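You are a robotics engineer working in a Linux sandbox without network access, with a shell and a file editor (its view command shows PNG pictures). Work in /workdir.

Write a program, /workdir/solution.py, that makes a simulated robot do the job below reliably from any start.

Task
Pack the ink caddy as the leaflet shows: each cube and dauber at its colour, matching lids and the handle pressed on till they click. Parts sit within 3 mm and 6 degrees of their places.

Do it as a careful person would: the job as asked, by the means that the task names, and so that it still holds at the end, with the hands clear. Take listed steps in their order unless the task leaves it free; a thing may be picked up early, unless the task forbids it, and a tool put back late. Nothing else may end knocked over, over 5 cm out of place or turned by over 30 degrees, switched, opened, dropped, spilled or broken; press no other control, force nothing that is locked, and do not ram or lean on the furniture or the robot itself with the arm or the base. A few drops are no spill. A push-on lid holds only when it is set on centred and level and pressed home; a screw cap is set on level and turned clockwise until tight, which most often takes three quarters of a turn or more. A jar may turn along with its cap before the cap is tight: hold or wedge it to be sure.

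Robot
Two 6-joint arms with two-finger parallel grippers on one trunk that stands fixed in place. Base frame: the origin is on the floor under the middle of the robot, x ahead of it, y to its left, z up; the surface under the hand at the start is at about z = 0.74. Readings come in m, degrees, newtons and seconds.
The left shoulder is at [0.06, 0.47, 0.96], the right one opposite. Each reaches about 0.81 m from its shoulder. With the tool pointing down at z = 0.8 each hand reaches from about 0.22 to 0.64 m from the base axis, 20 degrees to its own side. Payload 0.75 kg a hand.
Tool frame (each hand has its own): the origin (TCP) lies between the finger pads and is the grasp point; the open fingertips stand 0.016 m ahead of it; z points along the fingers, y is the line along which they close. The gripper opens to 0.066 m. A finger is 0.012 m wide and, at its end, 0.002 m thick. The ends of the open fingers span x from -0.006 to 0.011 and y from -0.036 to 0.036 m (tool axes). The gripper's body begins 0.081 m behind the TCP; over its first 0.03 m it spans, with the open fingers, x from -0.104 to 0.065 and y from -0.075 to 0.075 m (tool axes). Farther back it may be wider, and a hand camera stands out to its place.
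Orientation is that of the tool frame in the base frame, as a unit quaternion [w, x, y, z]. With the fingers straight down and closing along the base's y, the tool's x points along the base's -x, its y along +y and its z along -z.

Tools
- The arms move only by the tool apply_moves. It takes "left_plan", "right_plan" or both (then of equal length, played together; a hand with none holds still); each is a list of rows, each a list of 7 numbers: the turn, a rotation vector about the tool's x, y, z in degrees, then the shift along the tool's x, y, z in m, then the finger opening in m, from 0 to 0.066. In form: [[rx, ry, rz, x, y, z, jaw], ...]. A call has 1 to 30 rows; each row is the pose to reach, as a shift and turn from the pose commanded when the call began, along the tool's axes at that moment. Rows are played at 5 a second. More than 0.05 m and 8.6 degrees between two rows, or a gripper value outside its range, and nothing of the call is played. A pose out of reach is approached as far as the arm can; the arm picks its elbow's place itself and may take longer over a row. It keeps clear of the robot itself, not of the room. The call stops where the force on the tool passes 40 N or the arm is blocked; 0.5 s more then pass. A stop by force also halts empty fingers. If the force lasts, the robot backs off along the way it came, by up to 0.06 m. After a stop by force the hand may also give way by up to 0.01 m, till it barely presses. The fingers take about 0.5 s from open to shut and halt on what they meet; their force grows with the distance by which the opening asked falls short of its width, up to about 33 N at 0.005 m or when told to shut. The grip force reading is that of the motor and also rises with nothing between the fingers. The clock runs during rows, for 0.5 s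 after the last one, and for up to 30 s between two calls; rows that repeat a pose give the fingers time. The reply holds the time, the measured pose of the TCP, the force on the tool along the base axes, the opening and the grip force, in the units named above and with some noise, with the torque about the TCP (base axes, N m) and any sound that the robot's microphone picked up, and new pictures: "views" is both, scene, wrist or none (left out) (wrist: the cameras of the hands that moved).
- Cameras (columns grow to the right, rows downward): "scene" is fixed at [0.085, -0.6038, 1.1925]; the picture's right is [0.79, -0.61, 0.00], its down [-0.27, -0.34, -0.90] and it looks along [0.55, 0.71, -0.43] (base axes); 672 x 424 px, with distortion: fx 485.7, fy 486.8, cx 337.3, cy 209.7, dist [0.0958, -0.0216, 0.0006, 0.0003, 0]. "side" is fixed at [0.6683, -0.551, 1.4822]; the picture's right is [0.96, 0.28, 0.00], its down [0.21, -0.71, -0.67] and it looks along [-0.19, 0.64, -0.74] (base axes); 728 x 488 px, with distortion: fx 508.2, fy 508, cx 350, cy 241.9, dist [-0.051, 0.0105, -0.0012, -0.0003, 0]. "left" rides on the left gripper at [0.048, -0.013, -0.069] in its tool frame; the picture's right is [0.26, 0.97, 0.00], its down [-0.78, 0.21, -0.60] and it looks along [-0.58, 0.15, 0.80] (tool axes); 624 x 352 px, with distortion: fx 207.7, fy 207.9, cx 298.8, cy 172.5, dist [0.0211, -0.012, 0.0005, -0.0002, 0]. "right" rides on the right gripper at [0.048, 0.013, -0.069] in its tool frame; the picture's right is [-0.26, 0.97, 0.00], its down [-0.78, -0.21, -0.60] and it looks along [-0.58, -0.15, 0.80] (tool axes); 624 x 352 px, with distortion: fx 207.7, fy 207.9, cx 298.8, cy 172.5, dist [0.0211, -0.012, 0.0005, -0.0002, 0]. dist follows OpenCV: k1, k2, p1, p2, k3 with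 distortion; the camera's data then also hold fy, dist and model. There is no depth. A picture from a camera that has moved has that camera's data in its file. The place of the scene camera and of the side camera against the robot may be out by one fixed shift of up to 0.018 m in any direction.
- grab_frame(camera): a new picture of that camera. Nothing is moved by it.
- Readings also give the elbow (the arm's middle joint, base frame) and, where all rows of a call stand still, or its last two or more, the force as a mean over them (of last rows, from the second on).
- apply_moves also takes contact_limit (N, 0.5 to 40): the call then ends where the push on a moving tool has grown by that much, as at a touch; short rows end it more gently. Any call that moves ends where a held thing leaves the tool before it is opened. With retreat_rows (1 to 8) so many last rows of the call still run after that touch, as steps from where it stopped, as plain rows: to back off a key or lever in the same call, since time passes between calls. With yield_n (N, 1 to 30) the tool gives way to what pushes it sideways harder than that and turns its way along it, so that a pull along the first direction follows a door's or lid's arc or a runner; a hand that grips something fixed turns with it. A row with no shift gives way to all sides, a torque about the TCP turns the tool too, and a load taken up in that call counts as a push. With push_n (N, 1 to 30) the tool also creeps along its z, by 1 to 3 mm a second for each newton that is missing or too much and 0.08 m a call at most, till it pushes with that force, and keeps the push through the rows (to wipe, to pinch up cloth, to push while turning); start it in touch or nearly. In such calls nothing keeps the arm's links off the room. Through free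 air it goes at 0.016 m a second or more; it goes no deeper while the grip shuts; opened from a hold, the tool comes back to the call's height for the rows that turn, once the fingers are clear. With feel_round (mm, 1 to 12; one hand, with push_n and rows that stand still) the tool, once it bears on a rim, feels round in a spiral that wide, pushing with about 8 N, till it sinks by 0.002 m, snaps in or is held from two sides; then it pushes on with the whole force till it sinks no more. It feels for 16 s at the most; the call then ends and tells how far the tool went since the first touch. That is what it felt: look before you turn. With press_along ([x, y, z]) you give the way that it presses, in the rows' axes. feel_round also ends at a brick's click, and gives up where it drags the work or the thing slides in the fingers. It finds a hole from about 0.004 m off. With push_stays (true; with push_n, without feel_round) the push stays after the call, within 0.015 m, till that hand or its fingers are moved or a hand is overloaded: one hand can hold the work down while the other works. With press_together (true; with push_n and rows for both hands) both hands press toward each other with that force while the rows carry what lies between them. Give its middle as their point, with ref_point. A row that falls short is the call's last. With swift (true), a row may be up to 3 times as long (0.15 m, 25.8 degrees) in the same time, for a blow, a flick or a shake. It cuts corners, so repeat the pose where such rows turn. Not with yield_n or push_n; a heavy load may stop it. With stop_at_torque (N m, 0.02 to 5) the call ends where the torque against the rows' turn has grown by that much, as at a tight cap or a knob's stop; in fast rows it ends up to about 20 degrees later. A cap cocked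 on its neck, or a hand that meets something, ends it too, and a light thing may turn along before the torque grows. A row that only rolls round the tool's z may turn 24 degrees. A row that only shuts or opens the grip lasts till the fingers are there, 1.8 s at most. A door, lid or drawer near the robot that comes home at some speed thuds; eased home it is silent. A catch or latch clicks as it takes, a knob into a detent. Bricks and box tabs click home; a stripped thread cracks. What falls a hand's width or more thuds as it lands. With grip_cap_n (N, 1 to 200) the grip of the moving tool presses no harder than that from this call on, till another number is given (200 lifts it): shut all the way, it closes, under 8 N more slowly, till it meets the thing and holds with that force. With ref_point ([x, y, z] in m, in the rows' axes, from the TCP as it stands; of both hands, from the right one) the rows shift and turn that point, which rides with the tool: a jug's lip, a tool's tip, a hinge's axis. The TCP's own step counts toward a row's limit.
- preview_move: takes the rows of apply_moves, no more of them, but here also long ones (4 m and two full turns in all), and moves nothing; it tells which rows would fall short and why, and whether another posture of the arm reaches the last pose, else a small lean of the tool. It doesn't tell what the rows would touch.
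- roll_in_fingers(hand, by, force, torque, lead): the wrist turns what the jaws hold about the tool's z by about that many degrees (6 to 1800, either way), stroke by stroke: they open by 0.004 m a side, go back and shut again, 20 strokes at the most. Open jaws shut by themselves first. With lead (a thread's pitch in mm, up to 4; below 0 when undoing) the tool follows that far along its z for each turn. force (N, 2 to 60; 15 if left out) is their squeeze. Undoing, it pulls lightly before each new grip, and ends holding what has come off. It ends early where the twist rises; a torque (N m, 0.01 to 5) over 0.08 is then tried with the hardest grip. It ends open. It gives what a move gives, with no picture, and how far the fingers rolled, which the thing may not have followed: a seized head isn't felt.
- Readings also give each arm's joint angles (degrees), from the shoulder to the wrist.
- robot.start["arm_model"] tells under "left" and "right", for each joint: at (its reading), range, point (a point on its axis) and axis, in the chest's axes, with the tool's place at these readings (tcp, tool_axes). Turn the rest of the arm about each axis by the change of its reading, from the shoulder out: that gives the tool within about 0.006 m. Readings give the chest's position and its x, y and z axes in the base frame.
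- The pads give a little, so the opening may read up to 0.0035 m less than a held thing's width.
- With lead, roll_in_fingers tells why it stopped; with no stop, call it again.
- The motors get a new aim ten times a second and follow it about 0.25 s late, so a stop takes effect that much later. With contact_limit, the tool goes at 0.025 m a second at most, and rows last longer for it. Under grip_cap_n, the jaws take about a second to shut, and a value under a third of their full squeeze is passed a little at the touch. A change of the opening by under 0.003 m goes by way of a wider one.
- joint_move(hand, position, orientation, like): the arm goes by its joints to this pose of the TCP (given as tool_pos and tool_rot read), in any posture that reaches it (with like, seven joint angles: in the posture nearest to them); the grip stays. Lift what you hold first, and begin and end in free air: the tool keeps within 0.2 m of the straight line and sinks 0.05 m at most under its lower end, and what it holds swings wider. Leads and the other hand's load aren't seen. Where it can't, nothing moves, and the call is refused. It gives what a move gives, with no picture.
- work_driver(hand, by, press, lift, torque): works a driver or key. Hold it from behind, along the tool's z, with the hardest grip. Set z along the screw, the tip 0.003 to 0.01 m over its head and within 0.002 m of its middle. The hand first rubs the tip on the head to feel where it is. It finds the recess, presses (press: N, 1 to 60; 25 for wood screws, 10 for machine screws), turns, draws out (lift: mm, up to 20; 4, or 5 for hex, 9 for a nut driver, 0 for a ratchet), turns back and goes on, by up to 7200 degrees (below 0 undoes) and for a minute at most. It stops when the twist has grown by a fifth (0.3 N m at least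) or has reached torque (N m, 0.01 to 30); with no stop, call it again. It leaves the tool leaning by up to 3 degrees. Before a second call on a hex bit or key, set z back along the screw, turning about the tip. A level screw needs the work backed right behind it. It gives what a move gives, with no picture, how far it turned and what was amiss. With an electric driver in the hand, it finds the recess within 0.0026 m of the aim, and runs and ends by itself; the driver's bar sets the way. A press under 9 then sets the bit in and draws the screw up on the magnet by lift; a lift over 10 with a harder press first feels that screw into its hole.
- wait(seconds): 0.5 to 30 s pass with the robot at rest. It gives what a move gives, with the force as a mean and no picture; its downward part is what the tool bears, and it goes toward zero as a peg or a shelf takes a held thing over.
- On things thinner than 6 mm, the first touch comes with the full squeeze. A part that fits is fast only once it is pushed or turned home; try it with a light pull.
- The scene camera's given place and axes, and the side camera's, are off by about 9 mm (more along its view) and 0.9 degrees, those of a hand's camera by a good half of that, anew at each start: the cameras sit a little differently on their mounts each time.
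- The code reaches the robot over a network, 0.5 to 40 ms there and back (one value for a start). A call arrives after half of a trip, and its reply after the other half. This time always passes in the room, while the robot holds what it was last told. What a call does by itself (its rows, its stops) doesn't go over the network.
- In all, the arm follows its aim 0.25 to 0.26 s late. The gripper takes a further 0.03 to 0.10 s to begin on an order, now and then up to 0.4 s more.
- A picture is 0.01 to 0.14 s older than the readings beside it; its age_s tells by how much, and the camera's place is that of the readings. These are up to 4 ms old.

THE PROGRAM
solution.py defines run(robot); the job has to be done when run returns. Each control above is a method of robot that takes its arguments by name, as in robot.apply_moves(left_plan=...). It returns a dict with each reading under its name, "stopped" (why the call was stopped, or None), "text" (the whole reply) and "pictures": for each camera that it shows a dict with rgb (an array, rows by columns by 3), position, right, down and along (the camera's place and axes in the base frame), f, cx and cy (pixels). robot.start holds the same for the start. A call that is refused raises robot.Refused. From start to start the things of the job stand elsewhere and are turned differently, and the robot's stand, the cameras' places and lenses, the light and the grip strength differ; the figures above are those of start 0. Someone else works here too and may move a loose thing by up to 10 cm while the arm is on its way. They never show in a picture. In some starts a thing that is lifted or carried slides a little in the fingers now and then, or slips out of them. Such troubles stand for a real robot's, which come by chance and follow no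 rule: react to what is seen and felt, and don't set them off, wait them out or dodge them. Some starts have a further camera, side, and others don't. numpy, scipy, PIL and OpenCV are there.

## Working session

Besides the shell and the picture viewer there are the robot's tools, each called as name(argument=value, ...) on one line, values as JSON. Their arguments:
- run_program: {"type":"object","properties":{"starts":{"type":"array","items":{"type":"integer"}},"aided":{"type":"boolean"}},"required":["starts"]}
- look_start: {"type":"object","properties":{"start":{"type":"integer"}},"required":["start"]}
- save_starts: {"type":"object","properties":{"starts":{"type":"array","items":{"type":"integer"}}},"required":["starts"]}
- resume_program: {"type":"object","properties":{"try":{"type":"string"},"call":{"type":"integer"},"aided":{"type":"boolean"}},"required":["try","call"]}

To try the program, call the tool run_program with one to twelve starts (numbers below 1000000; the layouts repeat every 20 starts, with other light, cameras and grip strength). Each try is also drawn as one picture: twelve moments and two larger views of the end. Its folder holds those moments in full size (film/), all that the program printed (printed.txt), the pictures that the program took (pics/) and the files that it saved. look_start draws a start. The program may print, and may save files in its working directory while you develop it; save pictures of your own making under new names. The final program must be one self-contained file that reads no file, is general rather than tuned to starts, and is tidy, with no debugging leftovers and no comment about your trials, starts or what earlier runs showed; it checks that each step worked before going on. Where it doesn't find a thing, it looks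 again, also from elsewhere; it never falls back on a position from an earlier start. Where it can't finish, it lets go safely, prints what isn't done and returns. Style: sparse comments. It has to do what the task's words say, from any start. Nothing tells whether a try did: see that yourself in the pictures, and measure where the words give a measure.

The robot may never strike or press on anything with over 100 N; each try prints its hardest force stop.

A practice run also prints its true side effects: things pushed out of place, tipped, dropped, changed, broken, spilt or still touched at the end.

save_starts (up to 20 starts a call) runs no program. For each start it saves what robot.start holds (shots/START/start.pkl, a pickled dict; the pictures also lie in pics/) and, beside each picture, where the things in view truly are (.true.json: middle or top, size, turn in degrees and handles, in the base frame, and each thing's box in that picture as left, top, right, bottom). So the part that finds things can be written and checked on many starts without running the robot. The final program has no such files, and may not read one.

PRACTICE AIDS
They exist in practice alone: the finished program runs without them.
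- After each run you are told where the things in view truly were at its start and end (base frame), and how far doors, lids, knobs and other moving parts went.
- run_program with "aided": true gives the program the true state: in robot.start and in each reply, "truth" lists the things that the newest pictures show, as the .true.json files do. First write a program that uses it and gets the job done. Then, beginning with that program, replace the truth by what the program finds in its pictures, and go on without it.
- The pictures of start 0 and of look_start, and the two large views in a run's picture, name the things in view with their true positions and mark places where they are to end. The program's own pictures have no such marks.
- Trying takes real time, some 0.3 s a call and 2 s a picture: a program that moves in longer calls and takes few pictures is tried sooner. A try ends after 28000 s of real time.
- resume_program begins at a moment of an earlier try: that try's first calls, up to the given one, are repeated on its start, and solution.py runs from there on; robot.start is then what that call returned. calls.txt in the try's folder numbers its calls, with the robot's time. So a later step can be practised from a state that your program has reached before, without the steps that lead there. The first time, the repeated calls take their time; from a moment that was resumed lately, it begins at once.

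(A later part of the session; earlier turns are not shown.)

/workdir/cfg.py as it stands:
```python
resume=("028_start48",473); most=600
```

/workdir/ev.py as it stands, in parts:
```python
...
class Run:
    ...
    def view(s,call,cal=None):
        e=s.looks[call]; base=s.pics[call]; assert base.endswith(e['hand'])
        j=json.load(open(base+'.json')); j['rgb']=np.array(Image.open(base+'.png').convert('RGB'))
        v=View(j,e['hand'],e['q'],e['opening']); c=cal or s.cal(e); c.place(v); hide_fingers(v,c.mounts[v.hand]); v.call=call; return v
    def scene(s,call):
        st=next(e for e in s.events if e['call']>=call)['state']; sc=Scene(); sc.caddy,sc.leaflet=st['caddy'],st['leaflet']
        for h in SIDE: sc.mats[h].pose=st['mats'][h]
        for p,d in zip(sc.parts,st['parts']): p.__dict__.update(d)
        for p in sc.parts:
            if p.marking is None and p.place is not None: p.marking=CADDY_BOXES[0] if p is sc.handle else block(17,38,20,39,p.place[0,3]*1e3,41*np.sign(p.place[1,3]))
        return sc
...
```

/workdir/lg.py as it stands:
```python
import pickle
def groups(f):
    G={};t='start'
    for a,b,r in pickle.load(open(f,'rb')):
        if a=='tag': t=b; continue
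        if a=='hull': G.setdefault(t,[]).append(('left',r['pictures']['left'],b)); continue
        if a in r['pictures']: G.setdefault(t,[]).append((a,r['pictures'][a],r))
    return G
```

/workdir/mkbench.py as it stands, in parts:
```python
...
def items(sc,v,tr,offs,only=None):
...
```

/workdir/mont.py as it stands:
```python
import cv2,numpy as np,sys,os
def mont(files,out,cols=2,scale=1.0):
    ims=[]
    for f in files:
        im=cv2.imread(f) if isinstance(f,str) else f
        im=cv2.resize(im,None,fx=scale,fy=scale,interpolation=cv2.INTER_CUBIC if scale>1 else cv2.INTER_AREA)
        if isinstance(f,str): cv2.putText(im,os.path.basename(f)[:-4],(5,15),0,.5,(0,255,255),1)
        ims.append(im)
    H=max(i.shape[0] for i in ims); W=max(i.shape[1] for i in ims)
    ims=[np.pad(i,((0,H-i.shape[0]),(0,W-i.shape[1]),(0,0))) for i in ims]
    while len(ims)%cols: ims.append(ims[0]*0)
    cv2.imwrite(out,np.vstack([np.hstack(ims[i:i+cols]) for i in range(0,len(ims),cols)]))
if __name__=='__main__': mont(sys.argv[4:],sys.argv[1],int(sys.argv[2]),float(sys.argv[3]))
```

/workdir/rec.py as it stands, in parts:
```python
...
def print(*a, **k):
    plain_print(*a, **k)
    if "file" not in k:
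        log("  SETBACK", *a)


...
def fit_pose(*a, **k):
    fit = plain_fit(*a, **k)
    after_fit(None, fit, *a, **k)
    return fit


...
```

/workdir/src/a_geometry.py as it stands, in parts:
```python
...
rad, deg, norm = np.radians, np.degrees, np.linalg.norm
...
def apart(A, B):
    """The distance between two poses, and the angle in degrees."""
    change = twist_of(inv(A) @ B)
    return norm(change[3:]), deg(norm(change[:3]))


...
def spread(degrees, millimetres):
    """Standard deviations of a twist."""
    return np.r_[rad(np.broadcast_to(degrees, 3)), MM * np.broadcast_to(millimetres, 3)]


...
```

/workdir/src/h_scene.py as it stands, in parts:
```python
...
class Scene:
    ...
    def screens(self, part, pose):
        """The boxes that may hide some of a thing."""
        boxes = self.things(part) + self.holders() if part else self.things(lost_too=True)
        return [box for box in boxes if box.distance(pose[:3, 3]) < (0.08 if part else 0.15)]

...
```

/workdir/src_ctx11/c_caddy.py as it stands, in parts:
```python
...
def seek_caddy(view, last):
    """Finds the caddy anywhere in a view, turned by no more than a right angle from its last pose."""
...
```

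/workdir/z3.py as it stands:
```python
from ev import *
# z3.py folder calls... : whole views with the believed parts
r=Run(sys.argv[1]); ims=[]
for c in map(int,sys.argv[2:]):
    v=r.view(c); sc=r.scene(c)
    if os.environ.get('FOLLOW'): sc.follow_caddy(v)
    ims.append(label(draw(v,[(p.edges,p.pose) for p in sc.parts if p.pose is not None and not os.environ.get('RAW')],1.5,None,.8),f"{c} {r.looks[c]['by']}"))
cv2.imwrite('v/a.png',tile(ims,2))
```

```bash
cd /workdir && cat ev.py rec.py; export OMP_NUM_THREADS=1; RAW=1 python z3.py runs/032_start48 495 497 504 505 511 549 2>&1 | tail; ls runs/032_start48/film
```

```text
# offline loader: Run("022_start20").view(call) -> View, .scene(call) -> Scene as it was
from dv import *
from PIL import Image
import os
class Run:
    def __init__(s,folder):
        s.folder=f'/workdir/runs/{folder}'; s.events=load(s.folder+'/events.pkl')
        s.looks={e['call']:e for e in s.events if e['kind']=='look'}
        grabs=[int(l.split()[0]) for l in open(s.folder+'/calls.txt') if 'grab_frame' in l]
        pics=sorted((f for f in glob.glob(s.folder+'/pics/*.png') if not os.path.basename(f).startswith('000')),key=lambda f:int(os.path.basename(f).split('_')[0]))
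        s.pics={c:f[:-4] for c,f in zip(grabs[::-1],pics[::-1])}
    def cal(s,e):
        c=Calibration(); c.__dict__.update(e['state']['cal']); return c
    def view(s,call,cal=None):
        e=s.looks[call]; base=s.pics[call]; assert base.endswith(e['hand'])
        j=json.load(open(base+'.json')); j['rgb']=np.array(Image.open(base+'.png').convert('RGB'))
        v=View(j,e['hand'],e['q'],e['opening']); c=cal or s.cal(e); c.place(v); hide_fingers(v,c.mounts[v.hand]); v.call=call; return v
    def scene(s,call):
        st=next(e for e in s.events if e['call']>=call)['state']; sc=Scene(); sc.caddy,sc.leaflet=st['caddy'],st['leaflet']
        for h in SIDE: sc.mats[h].pose=st['mats'][h]
        for p,d in zip(sc.parts,st['parts']): p.__dict__.update(d)
        for p in sc.parts:
            if p.marking is None and p.place is not None: p.marking=CADDY_BOXES[0] if p is sc.handle else block(17,38,20,39,p.place[0,3]*1e3,41*np.sign(p.place[1,3]))
        return sc
    def truth(s,call): return s.looks[call]['truth']
def part_of(sc,name): return next(p for p in sc.parts if str(p)==name)
def tile(ims,cols):
    h=max(i.shape[0] for i in ims); w=max(i.shape[1] for i in ims); rows=-(-len(ims)//cols); out=np.zeros((rows*h,cols*w,3),np.uint8)
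    for k,i in enumerate(ims): out[k//cols*h:k//cols*h+i.shape[0],k%cols*w:k%cols*w+i.shape[1]]=i
    return out
def label(im,t): cv2.putText(im,str(t),(3,14),0,.5,(0,255,255),1,cv2.LINE_AA); return im


# ---------------------------------------------------------------- development only
import pickle, time, os, traceback, sys
np.set_printoptions(precision=1, suppress=True, linewidth=200)
LOG, EVENTS, CFG = open("log.txt", "w"), open("events.pkl", "wb"), {}
if os.path.exists("/workdir/cfg.py"):
    exec(open("/workdir/cfg.py").read(), CFG)


class Recorder:
    def __init__(self, robot):
        self.robot, self.start, self.Refused, self.calls, self.t, self.truth = robot, robot.start, robot.Refused, 0, 0, {}
        self.told = []
        self.note(robot.start)

    def note(self, reply):
        self.t = reply.get("t", self.t)
        self.truth = {t["name"].replace("ink ", ""): t for t in reply.get("truth") or []} or self.truth
        if reply.get("heard") or reply.get("stopped"):
            log("   HEARD", reply.get("heard"), "STOP", reply.get("stopped"))

    def __getattr__(self, name):
        if name.startswith("__"):

        def call(**options):
            self.calls += 1
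            if self.calls > CFG.get("most", 850):
                raise RuntimeError("dev cut-off")
            try:
                reply = getattr(self.robot, name)(**options)
            except self.Refused as refusal:
                log("REFUSED", name, str(refusal)[:200])
                raise
            before, rows = self.t, len(options.get("left_plan") or options.get("right_plan") or [])
            self.note(reply)
            extra = [line for line in reply["text"].splitlines() if line.split(":")[0] not in self.start and not line.startswith(("heard", "truth", "picture")) and "mean force" not in line and "joints allow" not in line]
            if name != "grab_frame" and extra and extra not in self.told:
                self.told.append(extra)
                log("   TEXT", name, rows, f"{self.t - before:.1f}", str(extra)[:400])
            return reply
        return call


def log(*a):
    print(f"{REC.calls:4d} {REC.t:6.1f} {time.process_time():5.0f}", *a, file=LOG, flush=True)


def show(T):
    return "None" if T is None else f"{T[:3, 3] * 1e3}{deg(turn_of(T[:3, :3]))}"


def snapshot():
    s = JOB.scene
    return dict(cal={k: v for k, v in JOB.calibration.__dict__.items()}, caddy=s.caddy, leaflet=s.leaflet, mats={h: m.pose for h, m in s.mats.items()},
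                parts=[{k: getattr(p, k) for k in ("pose", "place", "lost", "packed", "moves", "handled")} for p in s.parts],
                arms={h: {k: (str(v) if k == "load" and v else v) for k, v in a.__dict__.items() if k not in ("robot", "calibration", "reply", "grasp")} for h, a in JOB.arms.items()},
                known=JOB.caddy_known, arm=JOB.arm and JOB.arm.hand)


def event(kind, **data):
    state = snapshot()
    if kind != "advance":
        state["cal"] = {k: v for k, v in state["cal"].items() if k != "sightings"}
    pickle.dump(dict(kind=kind, call=REC.calls, state=state, truth=REC.truth, **data), EVENTS)
    EVENTS.flush()


def spy(cls, name, before=None, after=None):
    inner = getattr(cls, name)

    def outer(*a, **k):
        kept = before(*a, **k) if before else None
        result = inner(*a, **k)
        if after:
            after(kept, result, *a, **k)
        return result
    setattr(cls, name, outer)


def off_truth(part, pose):
    t = REC.truth.get(str(part))
    if t is None or pose is None:
        return ""
    return f"err {(apply(pose, part.height / 2 * Z) - t['centre']) * 1e3} tilt {tilt_of(pose):.0f}/{t['tilt']}"


def after_look(_, view, arm):
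    view.call = REC.calls
    event("look", hand=arm.hand, q=view.q, opening=view.opening, by=sys._getframe(2).f_code.co_name)


def after_fit(_, fit, views, model, pose, *a, **k):
    by = sys._getframe(2).f_code.co_name
    if by in ("sight_caddy",) or by == "follow_caddy" and (fit.share < 0.75 or fit.count < 35 or apart(pose, fit.pose)[0] > 0.003):
        log("    fit", by, f"{fit.share:.2f} {fit.count:.0f}", show(inv(pose) @ fit.pose))


def after_part_fit(_, fit, part, views, pose, *a):
    if sys._getframe(2).f_code.co_name == "seated" and (sys._getframe(4).f_code.co_name not in ("inspect", "<dictcomp>") or fit.share < .4 or apart(pose, fit.pose)[0] > .002):
        log("    seatfit", part, f"{fit.share:.2f}", show(inv(pose) @ fit.pose))


def after_held(_, fit, part, view, tool, hold):
    log("    held", f"{fit.share:.2f}", show(inv(shift(*TIP)) @ fit.pose @ inv(hold) @ shift(*TIP)))


def after_refit(_, result, scene, part, guess, views, within):
    if sys._getframe(2).f_code.co_name == "pick":
        log("    close", f"{result[1]:.2f}", show(inv(guess) @ result[0]), off_truth(part, result[0]))


def after_update(old, _, scene, view, focus):
    log("    update", "LOST" if focus.lost else "", show(inv(old[str(focus)]) @ focus.pose), off_truth(focus, focus.pose),
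        [f"{p} moved {norm(apply(old[str(p)], p.height / 2 * Z) - p.middle) * 1e3:.0f}" for p in scene.parts
         if p.pose is not None and old[str(p)] is not None and norm(apply(old[str(p)], p.height / 2 * Z) - p.middle) > 0.006])


def after_work(_, __, arm, stages, *a):
    if sys._getframe(2).f_code.co_name == "insert":
        goal = sys._getframe(2).f_locals["goal"]
        log("    work", show(inv(goal) @ arm.pose @ arm.hold), arm.reply[arm.hand + "_contact_force"])
    else:
        log("    work miss", (arm.pose - stages[-1][0])[:3, 3] * 1e3, arm.reply[arm.hand + "_contact_force"])


def before_transfer(job, part, move):
    lean = lambda T: deg(np.arctan2(-T[2, 0], -T[2, 2]))
    g = move.grasp.tool
    log("  move", part, move.hand, "pitch", move.grasp.pitch, f"open {move.opening * 1e3:.0f} from", part.middle * 1e3, f"tilt {tilt_of(part.pose):.0f} lean {lean(move.source @ g):.0f}",
        "PACK" if move.packs else f"to {move.target[:3, 3] * 1e3} tilt {tilt_of(move.target):.0f}", f"lean {lean(move.target @ g):.0f}")


def before_advance(job, part):
    log("advance", part, part.moves, "caddy", job.scene.caddy[:2, 3] * 1e3)
    event("advance", part=str(part))


def after_survey(_, __, job):
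    for p in job.scene.parts:
        log("  ", p, "LOST" if p.lost else f"{p.middle * 1e3} {tilt_of(p.pose):.0f}")


def after_solve(_, __, cal):
    res = np.array([twist_of(inv(cal.tool(h, q) @ cal.mounts[h] @ seen) @ cal.pose_of(m)) * [57, 57, 57, 1e3, 1e3, 1e3] for w, h, q, seen, m in cal.sightings]).reshape(-1, 6)
    log("  solve", len(res), *(("rms", np.sqrt((res ** 2).mean(0)), "max", abs(res).max(0)) if len(res) else ()))


spy(Arm, "look", after=after_look)
spy(Arm, "work", after=after_work)
spy(Arm, "settle", after=lambda _, __, arm, T: log("    settled", (arm.pose - T)[:3, 3] * 1e3))
spy(Arm, "grip", after=lambda _, __, arm, opening: opening or log("    gripped", arm.opening))
spy(Scene, "trace", after=after_refit)
spy(Scene, "update", lambda scene, view, focus: {str(p): p.pose for p in scene.parts}, after_update)
spy(Job, "transfer", before_transfer)
spy(Job, "advance", before_advance)
spy(Job, "survey", after=after_survey)
spy(Job, "search", after=lambda _, __, job, part: log("  found", part, part.middle * 1e3, off_truth(part, part.pose)))
spy(Scene, "note_packed", after=lambda _, __, scene, part: log("    packed", part, off_truth(part, part.pose)))
spy(Scene, "seated", after=lambda _, r, scene, part, view, caddy: r or log("    not seated", part, r))
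spy(Part, "fit", after=after_part_fit)
spy(Part, "fit_held", after=after_held)
spy(Job, "press", lambda job, part: log("  press", part))
spy(Job, "inspect", lambda job: log("inspect"), lambda _, __, job: log("  doubts", [str(p) for p in job.scene.parts if p.lost]))
plain_print = print


def print(*a, **k):
    plain_print(*a, **k)
    if "file" not in k:
        log("  SETBACK", *a)


spy(Job, "locate_caddy", after=lambda _, __, job, guess: log("  caddy", show(job.scene.caddy), REC.truth.get("weighted caddy")))
spy(Calibration, "solve", after=after_solve)
spy(Calibration, "add_fingers", lambda cal, hand, fit: log("  fingers", hand, round(fit.share, 2)))
plain_fit, plain_run, plain_init = fit_pose, run, Job.__init__


def fit_pose(*a, **k):
    fit = plain_fit(*a, **k)
    after_fit(None, fit, *a, **k)
    return fit


def job_init(job, robot):
    global JOB
    plain_init(job, robot)
    JOB = job
    if CFG.get("resume"):
        folder, call = CFG["resume"]
        with open(f"/workdir/runs/{folder}/events.pkl", "rb") as f:
            while True:
                e = pickle.load(f)
                if e["kind"] == "advance" and e["call"] == call:
                    break
        s, scene = e["state"], job.scene
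        job.calibration.__dict__.update(s["cal"])
        job.inspect, first = (lambda: None), job.advance
        job.advance = lambda part: (job.__dict__.pop("inspect", None), first(part))[1]
        scene.caddy, scene.leaflet, job.caddy_known, job.arm = s["caddy"], s["leaflet"], s["known"], job.arms[s["arm"]]
        job.marks = itertools.count(100)
        for h in SIDE:
            scene.mats[h].pose = s["mats"][h]
            job.arms[h].jaw, job.arms[h].clicks = s["arms"][h]["jaw"], s["arms"][h]["clicks"]
        for p, d in zip(scene.parts, s["parts"]):
            p.__dict__.update(d)
            p.moves = 0
            p.marking = CADDY_BOXES[0] if p is scene.handle else block(17, 38, 20, 39, p.place[0, 3] * 1e3, 41 * np.sign(p.place[1, 3]))
        job.survey = lambda: None
        REC.calls = call + 2
    if "setup" in CFG:
        CFG["setup"](job, globals())


Job.__init__ = job_init


def run(robot):
    global REC
    REC = Recorder.__new__(Recorder)
    REC.__init__(robot)
    try:
        plain_run(REC)
    except Exception:
        log(traceback.format_exc())
        print(traceback.format_exc()[-900:])
    log("end")
Traceback (most recent call last):
  File "/workdir/z3.py", line 3, in <module>
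    r=Run(sys.argv[1]); ims=[]
  File "/workdir/ev.py", line 7, in __init__
    s.folder=f'/workdir/runs/{folder}'; s.events=load(s.folder+'/events.pkl')
                                                 ~~~~^^^^^^^^^^^^^^^^^^^^^^^^
  File "/workdir/dv.py", line 46, in load
    with open(f,'rb') as h:
         ~~~~^^^^^^^^
FileNotFoundError: [Errno 2] No such file or directory: '/workdir/runs/runs/032_start48/events.pkl'
00_0s.png
01_50s.png
02_93s.png
03_141s.png
04_209s.png
05_296s.png
06_409s.png
07_566s.png
08_783s.png
09_919s.png
10_1077s.png
11_1231s.png
```

```bash
cd /workdir && export OMP_NUM_THREADS=1; RAW=1 python z3.py 032_start48 487 495 497 504 505 511 2>&1 | tail
```

```text
(no output)
```

View /workdir/v/a.png

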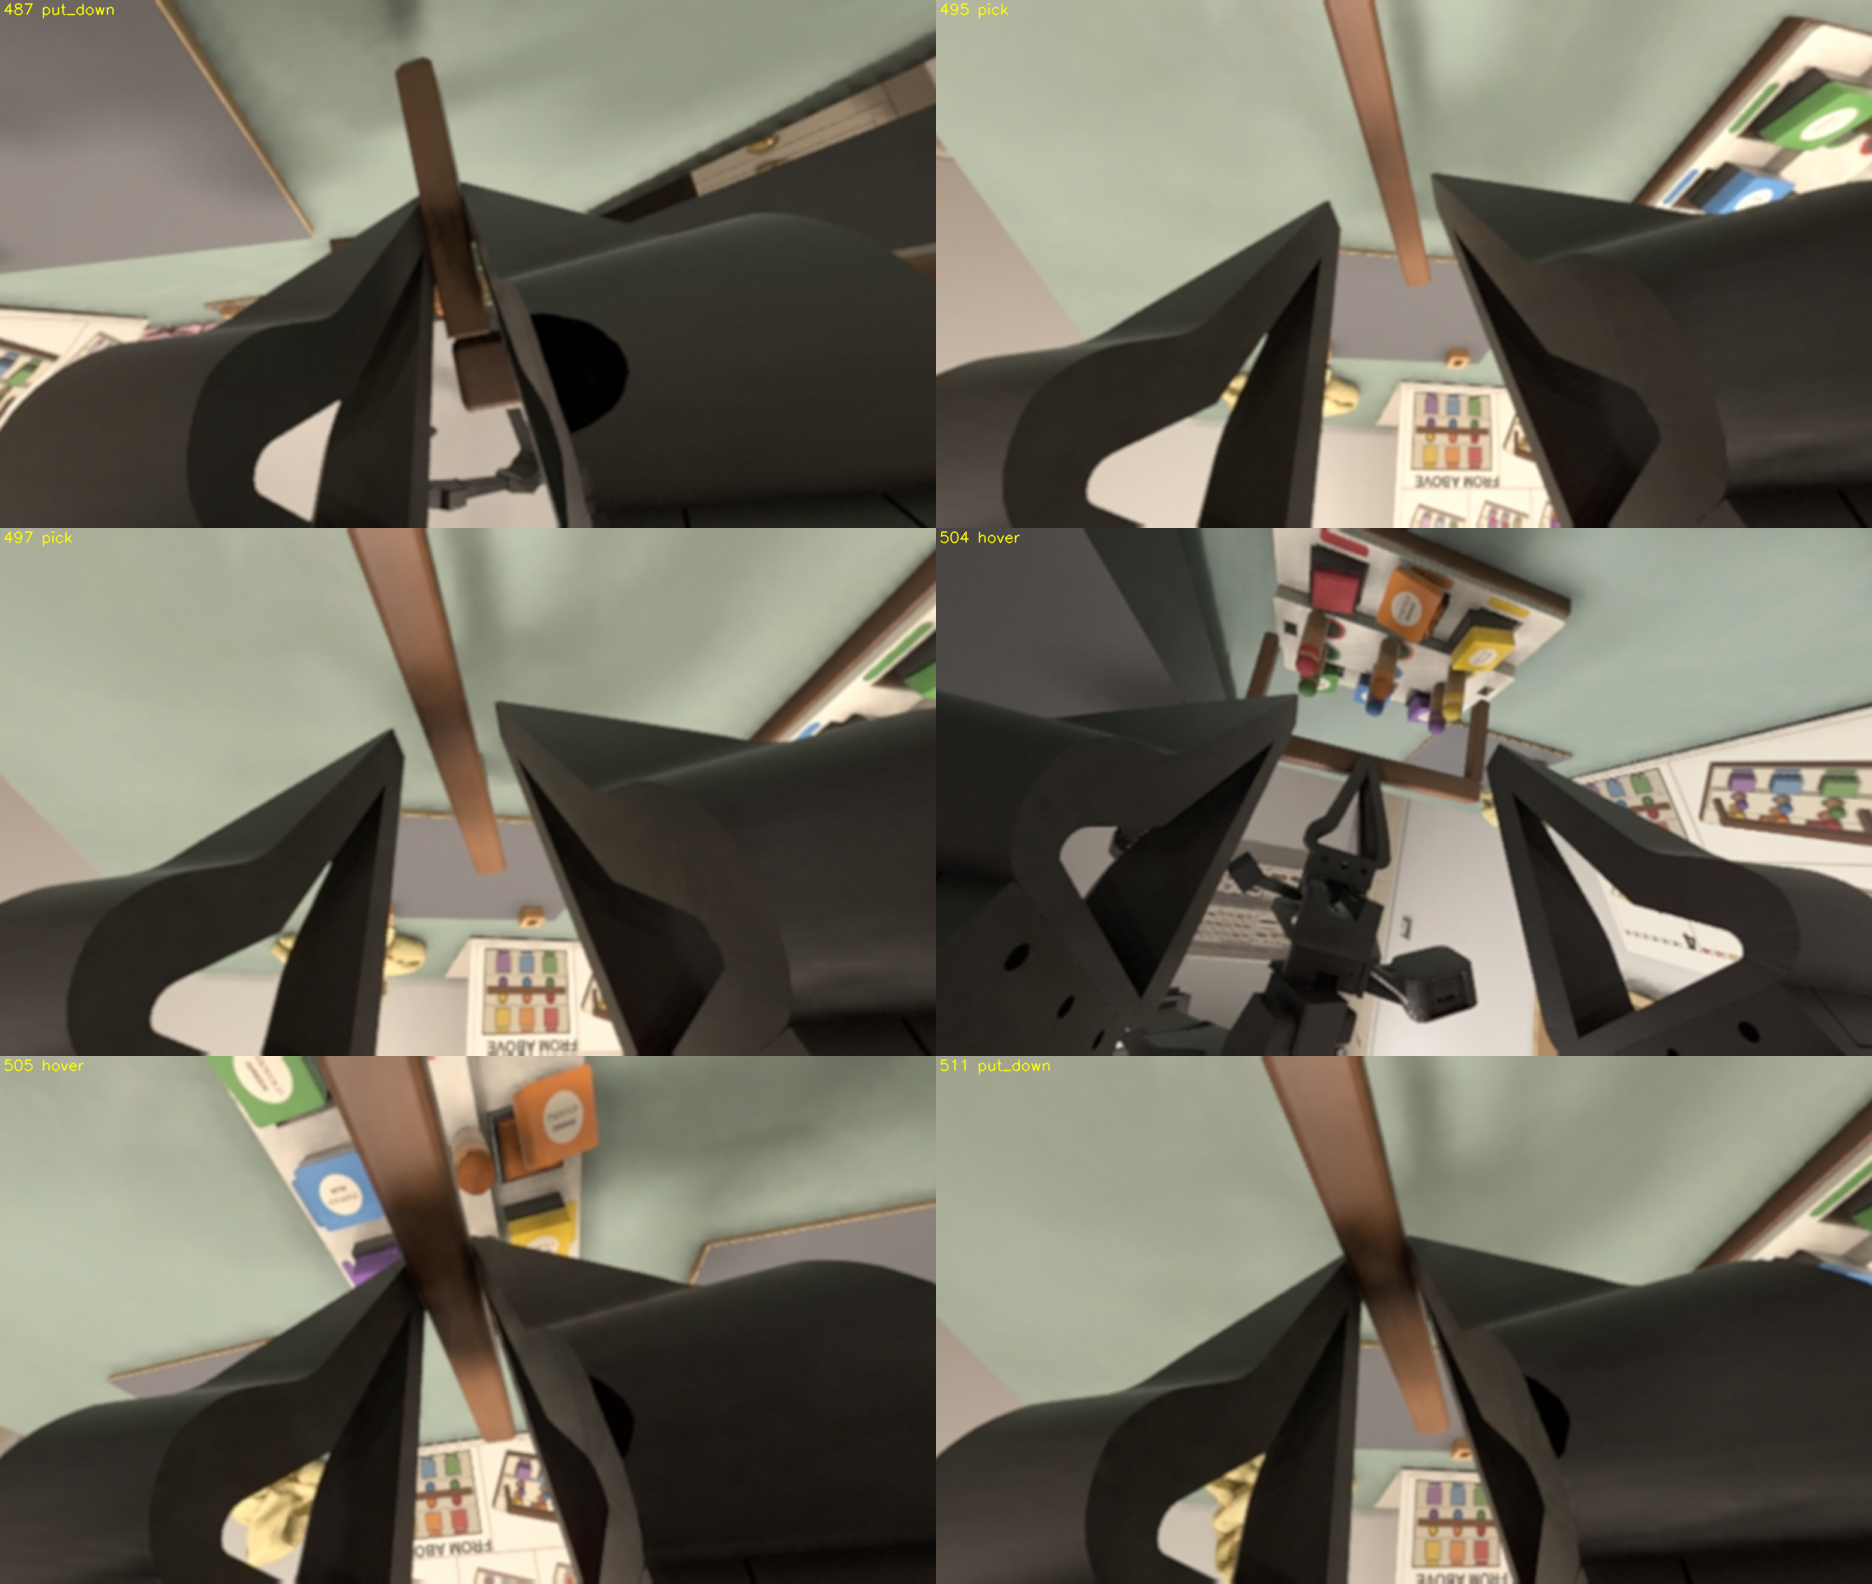

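```bash
cd /workdir && export OMP_NUM_THREADS=1; cat > z6.py <<'E'
from ev import *
for f in ('028_start48','032_start48'):
    r=Run(f); last=None
    for c,e in r.looks.items():
        t=e['truth'].get('weighted caddy')
        if t and (last is None or norm(np.array(t['centre'])-last)>0.0015):
            print(f,c,e['by'],t['centre'],t['yaw']); last=np.array(t['centre'])
        if f.startswith('032') and c<506: print('   ',c,e['by'],{k:v['centre'] for k,v in e['truth'].items() if k in('weighted caddy','green cube','blue dauber','red lid')})
E
python z6.py; grep -n "moved\|LOST\|SETBACK" runs/028_start48/log.txt | head; tail -30 runs/028_start48/log.txt
```

```text
028_start48 8 behold [0.486, 0.037, 0.756] 5.0
028_start48 71 behold [0.329, -0.001, 0.756] 5.0
028_start48 117 transfer [0.328, 0.001, 0.756] 5.0
028_start48 152 transfer [0.326, 0.004, 0.756] 5.0
028_start48 172 transfer [0.325, 0.006, 0.756] 4.0
028_start48 190 transfer [0.323, 0.008, 0.756] 5.0
032_start48 478 pick [0.333, 0.002, 0.756] 5.0
    478 pick {'weighted caddy': [0.333, 0.002, 0.756], 'green cube': [0.274, -0.053, 0.768], 'blue dauber': [0.325, -0.007, 0.796], 'red lid': [0.247, 0.118, 0.745]}
    480 pick {'weighted caddy': [0.333, 0.002, 0.756], 'green cube': [0.274, -0.053, 0.768], 'blue dauber': [0.325, -0.007, 0.796], 'red lid': [0.247, 0.118, 0.745]}
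    487 put_down {'weighted caddy': [0.333, 0.002, 0.756], 'green cube': [0.274, -0.053, 0.768], 'blue dauber': [0.325, -0.007, 0.796], 'red lid': [0.247, 0.118, 0.745]}
    495 pick {'weighted caddy': [0.333, 0.002, 0.756], 'green cube': [0.274, -0.053, 0.768], 'blue dauber': [0.325, -0.007, 0.796], 'red lid': [0.247, 0.118, 0.745]}
    497 pick {'weighted caddy': [0.333, 0.002, 0.756], 'green cube': [0.274, -0.053, 0.768], 'blue dauber': [0.325, -0.007, 0.796], 'red lid': [0.247, 0.118, 0.745]}
    504 hover {'weighted caddy': [0.333, 0.002, 0.756], 'green cube': [0.274, -0.053, 0.768], 'blue dauber': [0.325, -0.007, 0.796], 'red lid': [0.247, 0.118, 0.745]}
    505 hover {'weighted caddy': [0.333, 0.002, 0.756], 'green cube': [0.274, -0.053, 0.768], 'blue dauber': [0.325, -0.007, 0.796], 'red lid': [0.247, 0.118, 0.745]}
297: 479  955.7   134   SETBACK handle, the fingers don't get round it
299: 481  958.8   138   SETBACK handle, no way to take it
302: 487  979.8   146   SETBACK handle, no way to take it
347: 544 1134.8   164   SETBACK The caddy is packed.
 523 1065.2   158     fit follow_caddy 0.88 52 [-2.   2.3  0.7][ 0.  -0.1  0.2]
 523 1065.2   161     held 0.65 [ 0.1 -0.1 -1. ][-0.1 -0.1 -0.1]
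 524 1069.8   161     settled [ 0.3 -0.1  0.3]
 525 1071.5   161     work [-0.7 -1.3  8.2][-0.1 -0.  -0.1] [-1.1, -4.9, 5.6]
 526 1073.9   161    HEARD snap STOP None
 526 1073.9   161     work [-0.2  0.1 -1.5][ 0.2 -0.  -0.1] [2.4, 2.9, 12.1]
 529 1078.0   161     packed handle 
 529 1078.0   161 inspect
 533 1097.2   162     not seated green lid None
 533 1097.2   162     seatfit red dauber 0.00 [0. 0. 0.][ 0.  0. -0.]
 533 1097.2   162     not seated red dauber None
 533 1097.2   162     seatfit orange dauber 0.00 [0. 0. 0.][ 0.  0. -0.]
 533 1097.2   162     not seated orange dauber None
 533 1097.2   162     seatfit yellow dauber 0.00 [0. 0. 0.][ 0.  0. -0.]
 533 1097.2   162     not seated yellow dauber None
 533 1097.2   162     seatfit handle 0.77 [-0.6  1.3 -1.9][ 0.9 -0.1 -0.2]
 535 1101.4   162     not seated green lid None
 535 1101.4   162     seatfit red dauber 0.00 [0. 0. 0.][ 0. -0.  0.]
 535 1101.4   162     not seated red dauber None
 535 1101.4   163     seatfit orange dauber 0.00 [0. 0. 0.][ 0. -0.  0.]
 535 1101.4   163     not seated orange dauber None
 535 1101.4   163     seatfit yellow dauber 0.00 [0. 0. 0.][ 0. -0.  0.]
 535 1101.4   163     not seated yellow dauber None
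 538 1113.6   163     not seated green lid False
 540 1117.6   163     seatfit green lid 0.00 [0. 0. 0.][ 0. -0.  0.]
 540 1117.6   163     not seated green lid None
 543 1129.3   164     seatfit green lid 0.83 [-0.5  0.9  0. ][0.8 0.  0. ]
 543 1129.3   164   doubts []
 544 1134.8   164   SETBACK The caddy is packed.
 544 1134.8   164 end
```

```bash
cd /workdir && ls runs/028_start48/film; python - <<'E'
import cv2,numpy as np,glob
a=[cv2.imread(f) for f in sorted(glob.glob('runs/032_start48/film/*.png'))]
b=[cv2.imread(f) for f in sorted(glob.glob('runs/028_start48/film/*.png'))]
print(a[0].shape)
def crop(i): 
    h,w=i.shape[:2]; return cv2.resize(i[int(.45*h):int(.85*h),int(.18*w):int(.52*w)],None,fx=2,fy=2,interpolation=cv2.INTER_CUBIC)
cv2.imwrite('v/a.png',np.vstack([np.hstack([crop(a[k]) for k in (6,8,9,10)]),np.hstack([crop(b[k]) for k in (6,8,9,10)])]))
E
```

```text
00_0s.png
01_50s.png
02_93s.png
03_141s.png
04_209s.png
05_295s.png
06_366s.png
07_508s.png
08_699s.png
09_869s.png
10_1024s.png
11_1135s.png
(400, 640, 3)
```

View /workdir/v/a.png

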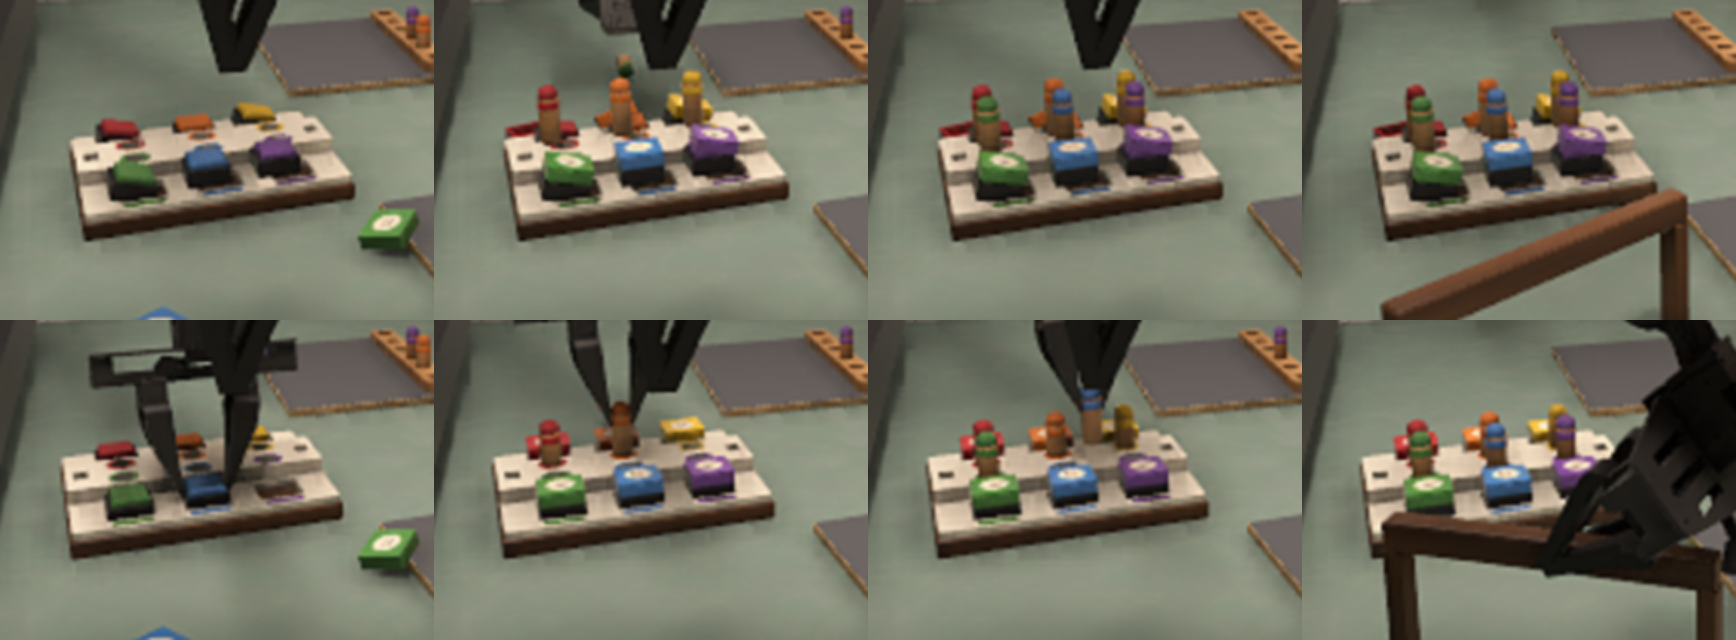

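```bash
cd /workdir && rm cfg.py && export OMP_NUM_THREADS=1 && cat dv.py | head -60 && cat > z7.py <<'E'
from ev import *
import time
for f in sys.argv[1:]:
    r=Run(f)
    for c,e in r.looks.items():
        if e['by']!='behold': continue
        sc=r.scene(c)
        n=sum(p.packed for p in sc.parts)
        if n<6 or sc.caddy is None: continue
        v=r.view(c)
        if norm((v.tool-sc.caddy)[:2,3])>0.1: continue
        fit=fit_pose([v],caddy_edges,sc.caddy,spread(3,10),(10,8,6,4,3,2,2),sc.screens(None,sc.caddy))
        s=seek_caddy(v,sc.caddy)
        print(f,c,n,f"screens {fit.share:.2f} {fit.count:.0f} | seek {s.share:.2f} {s.count:.0f} off {apart(s.pose,fit.pose)[0]*1e3:.0f}")
E
python z7.py 028_start48 028_start40 028_start43 028_start53
```

```text
import glob,pickle,time,sys,json
exec(''.join(open(f).read() for f in sorted(glob.glob('/workdir/src/*.py'))))
from mont import mont
from lg import groups
np.set_printoptions(precision=2,suppress=True,linewidth=170)
def toolpose(r,h):
    w,x,y,z=r[h+'_tool_rot']; return frame(Rotation.from_quat([x,y,z,w]).as_matrix(),r[h+'_tool_pos'])
def mkview(h,pic,r):
    T=toolpose(r,h); v=View(pic,h,inverse(h,T),r[h+'_width']); v.tool=T; v.pose=T@nominal_mount(h); v.hand=h; return v
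def darkmask(v):
    d=(v.rgb.max(2)<62).astype(np.uint8); d=cv2.morphologyEx(d,cv2.MORPH_OPEN,np.ones((5,5)))
    n,l=cv2.connectedComponents(d); m=np.isin(l,[k for k in np.unique(l[-3:]) if k]); v.free*=1-cv2.dilate(m.astype(np.uint8),np.ones((7,7)))
def draw(v,items,scale=2,crop=None,gamma=1):
    im=cv2.resize((255*(np.clip(v.rgb,0,255)/255)**gamma).astype(np.uint8)[:,:,::-1],None,fx=scale,fy=scale,interpolation=cv2.INTER_CUBIC)
    for model,T in items:
        e=model(apply(inv(T),v.pose[:3,3]))
        if not len(e): continue
        seen,n,found,st=match_edges(v,inv(v.pose)@T,e,2); at=v.project(apply(T,e[:,:3]))
        for p,s,f,k in zip(at,seen,found,st):
            c=(255,0,255) if not s else (0,255,0) if k>0 and norm(f-p)<.8 else (0,0,255)
            if abs(p).max()<2000: cv2.circle(im,tuple((((p+.5)*scale-.5)*16).astype(int)),16,c,-1,cv2.LINE_AA,4)
    if crop is not None: im=im[max(0,int(crop[0]*scale)):int(crop[1]*scale),max(0,int(crop[2]*scale)):int(crop[3]*scale)]
    return im.copy()
def calibrate(fingers,groups_,verbose=True):
    C=Calibration()
    for g in fingers: C.add_fingers(g[0],fit_fingers(mkview(*g),g[0]))
    for grp in groups_:
      cad=None
      for g in grp:
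        v=mkview(*g); C.place(v); hide_fingers(v,C.mounts[v.hand]); t=time.time()
        f=Fit(None) if cad is None else fit_pose([v],caddy_edges,cad,spread(3,10),(10,8,6,4,3,2,2))
        if f.share<.7:
            f=seek_caddy(v)
            if cad is not None and abs(wrap(yaw_of(f.pose)-yaw_of(cad)))>1.5: f=fit_pose([v],caddy_edges,f.pose@frame(rz(np.pi)),spread(4,15),(2,2))
        if f.share<.7 or f.count<50: print('skip',f.share); continue
        if cad is None: C.add_place(f.pose)
        else:
            if verbose: print(v.hand,'pred err',twist_of(inv(cad)@f.pose)*[57,57,57,1e3,1e3,1e3],round(f.share,2),round(f.count),end=' ')
        cad=C.add_sighting(v,f)
        if verbose: print(cad[:2,3]*1e3,deg(C.offsets[v.hand]),round(time.time()-t,2))
    return C,cad
def loadview(f):
    d,Ts=pickle.load(open(f,'rb')); v=View.__new__(View); v.__dict__.update(d); return v,Ts
def load(f):
    out=[]
    with open(f,'rb') as h:
        while True:
            try: out.append(pickle.load(h))
            except EOFError: return out
def show(T): return f"{T[:3,3]*1e3} {deg(turn_of(T[:3,:3]))}"
def around(v,p,r=45):
    x,y=v.project(np.array([p]))[0]; return (y-r,y+r,x-r,x+r)
028_start48 192 6 screens 0.83 169 | seek 0.71 205 off 0
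028_start48 194 6 screens 0.85 140 | seek 0.72 192 off 0
028_start48 305 12 screens 0.79 135 | seek 0.61 167 off 0
028_start48 307 12 screens 0.85 129 | seek 0.63 166 off 0
028_start48 310 12 screens 0.80 156 | seek 0.64 176 off 0
028_start48 312 12 screens 0.85 120 | seek 0.23 60 off 17
028_start48 315 12 screens 0.78 123 | seek 0.62 175 off 0
028_start48 464 18 screens 0.87 95 | seek 0.58 166 off 0
028_start48 466 18 screens 0.94 82 | seek 0.22 49 off 25
028_start48 469 18 screens 0.76 93 | seek 0.57 157 off 0
028_start48 471 18 screens 0.92 82 | seek 0.59 156 off 0
028_start48 473 18 screens 0.83 81 | seek 0.56 160 off 0
028_start48 533 19 screens 0.90 66 | seek 0.47 129 off 0
028_start48 535 19 screens 0.91 61 | seek 0.27 74 off 9
028_start48 538 19 screens 0.76 79 | seek 0.48 130 off 0
028_start48 540 19 screens 0.94 53 | seek 0.19 58 off 31
028_start48 543 19 screens 0.80 76 | seek 0.50 153 off 1
028_start40 193 6 screens 0.94 164 | seek 0.81 230 off 0
028_start40 302 12 screens 0.88 152 | seek 0.64 178 off 0
028_start40 507 18 screens 0.90 107 | seek 0.61 167 off 0
028_start40 532 19 screens 0.93 79 | seek 0.49 133 off 0
028_start40 534 19 screens 0.93 100 | seek 0.54 144 off 0
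028_start40 537 19 screens 0.95 75 | seek 0.55 157 off 0
028_start40 539 19 screens 0.94 71 | seek 0.56 162 off 0
028_start40 542 19 screens 0.90 94 | seek 0.59 180 off 0
028_start43 194 6 screens 0.93 174 | seek 0.74 223 off 0
028_start43 309 12 screens 0.89 149 | seek 0.70 191 off 0
028_start43 311 12 screens 0.96 135 | seek 0.67 177 off 0
028_start43 314 12 screens 0.95 175 | seek 0.64 194 off 0
028_start43 316 12 screens 0.91 151 | seek 0.23 62 off 24
028_start43 475 18 screens 0.94 105 | seek 0.24 69 off 531
028_start43 477 18 screens 0.93 89 | seek 0.25 64 off 28
028_start43 480 18 screens 0.94 88 | seek 0.61 170 off 0
028_start43 482 18 screens 0.97 86 | seek 0.60 158 off 0
028_start43 484 18 screens 0.91 83 | seek 0.60 162 off 0
028_start43 581 19 screens 0.92 79 | seek 0.30 78 off 492
028_start43 583 19 screens 0.97 56 | seek 0.30 81 off 8
028_start43 586 19 screens 0.92 96 | seek 0.32 98 off 459
028_start43 588 19 screens 0.93 67 | seek 0.19 58 off 36
028_start43 591 19 screens 0.86 81 | seek 0.53 153 off 0
028_start53 196 6 screens 0.93 161 | seek 0.81 226 off 0
028_start53 355 12 screens 0.91 138 | seek 0.69 187 off 0
028_start53 357 12 screens 0.95 141 | seek 0.72 200 off 0
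028_start53 360 12 screens 0.91 147 | seek 0.67 187 off 0
028_start53 526 18 screens 0.96 99 | seek 0.64 178 off 0
028_start53 555 19 screens 0.92 64 | seek 0.54 148 off 0
028_start53 557 19 screens 0.96 78 | seek 0.54 145 off 0
028_start53 560 19 screens 0.92 80 | seek 0.56 155 off 0
028_start53 562 19 screens 0.94 82 | seek 0.53 142 off 0
```

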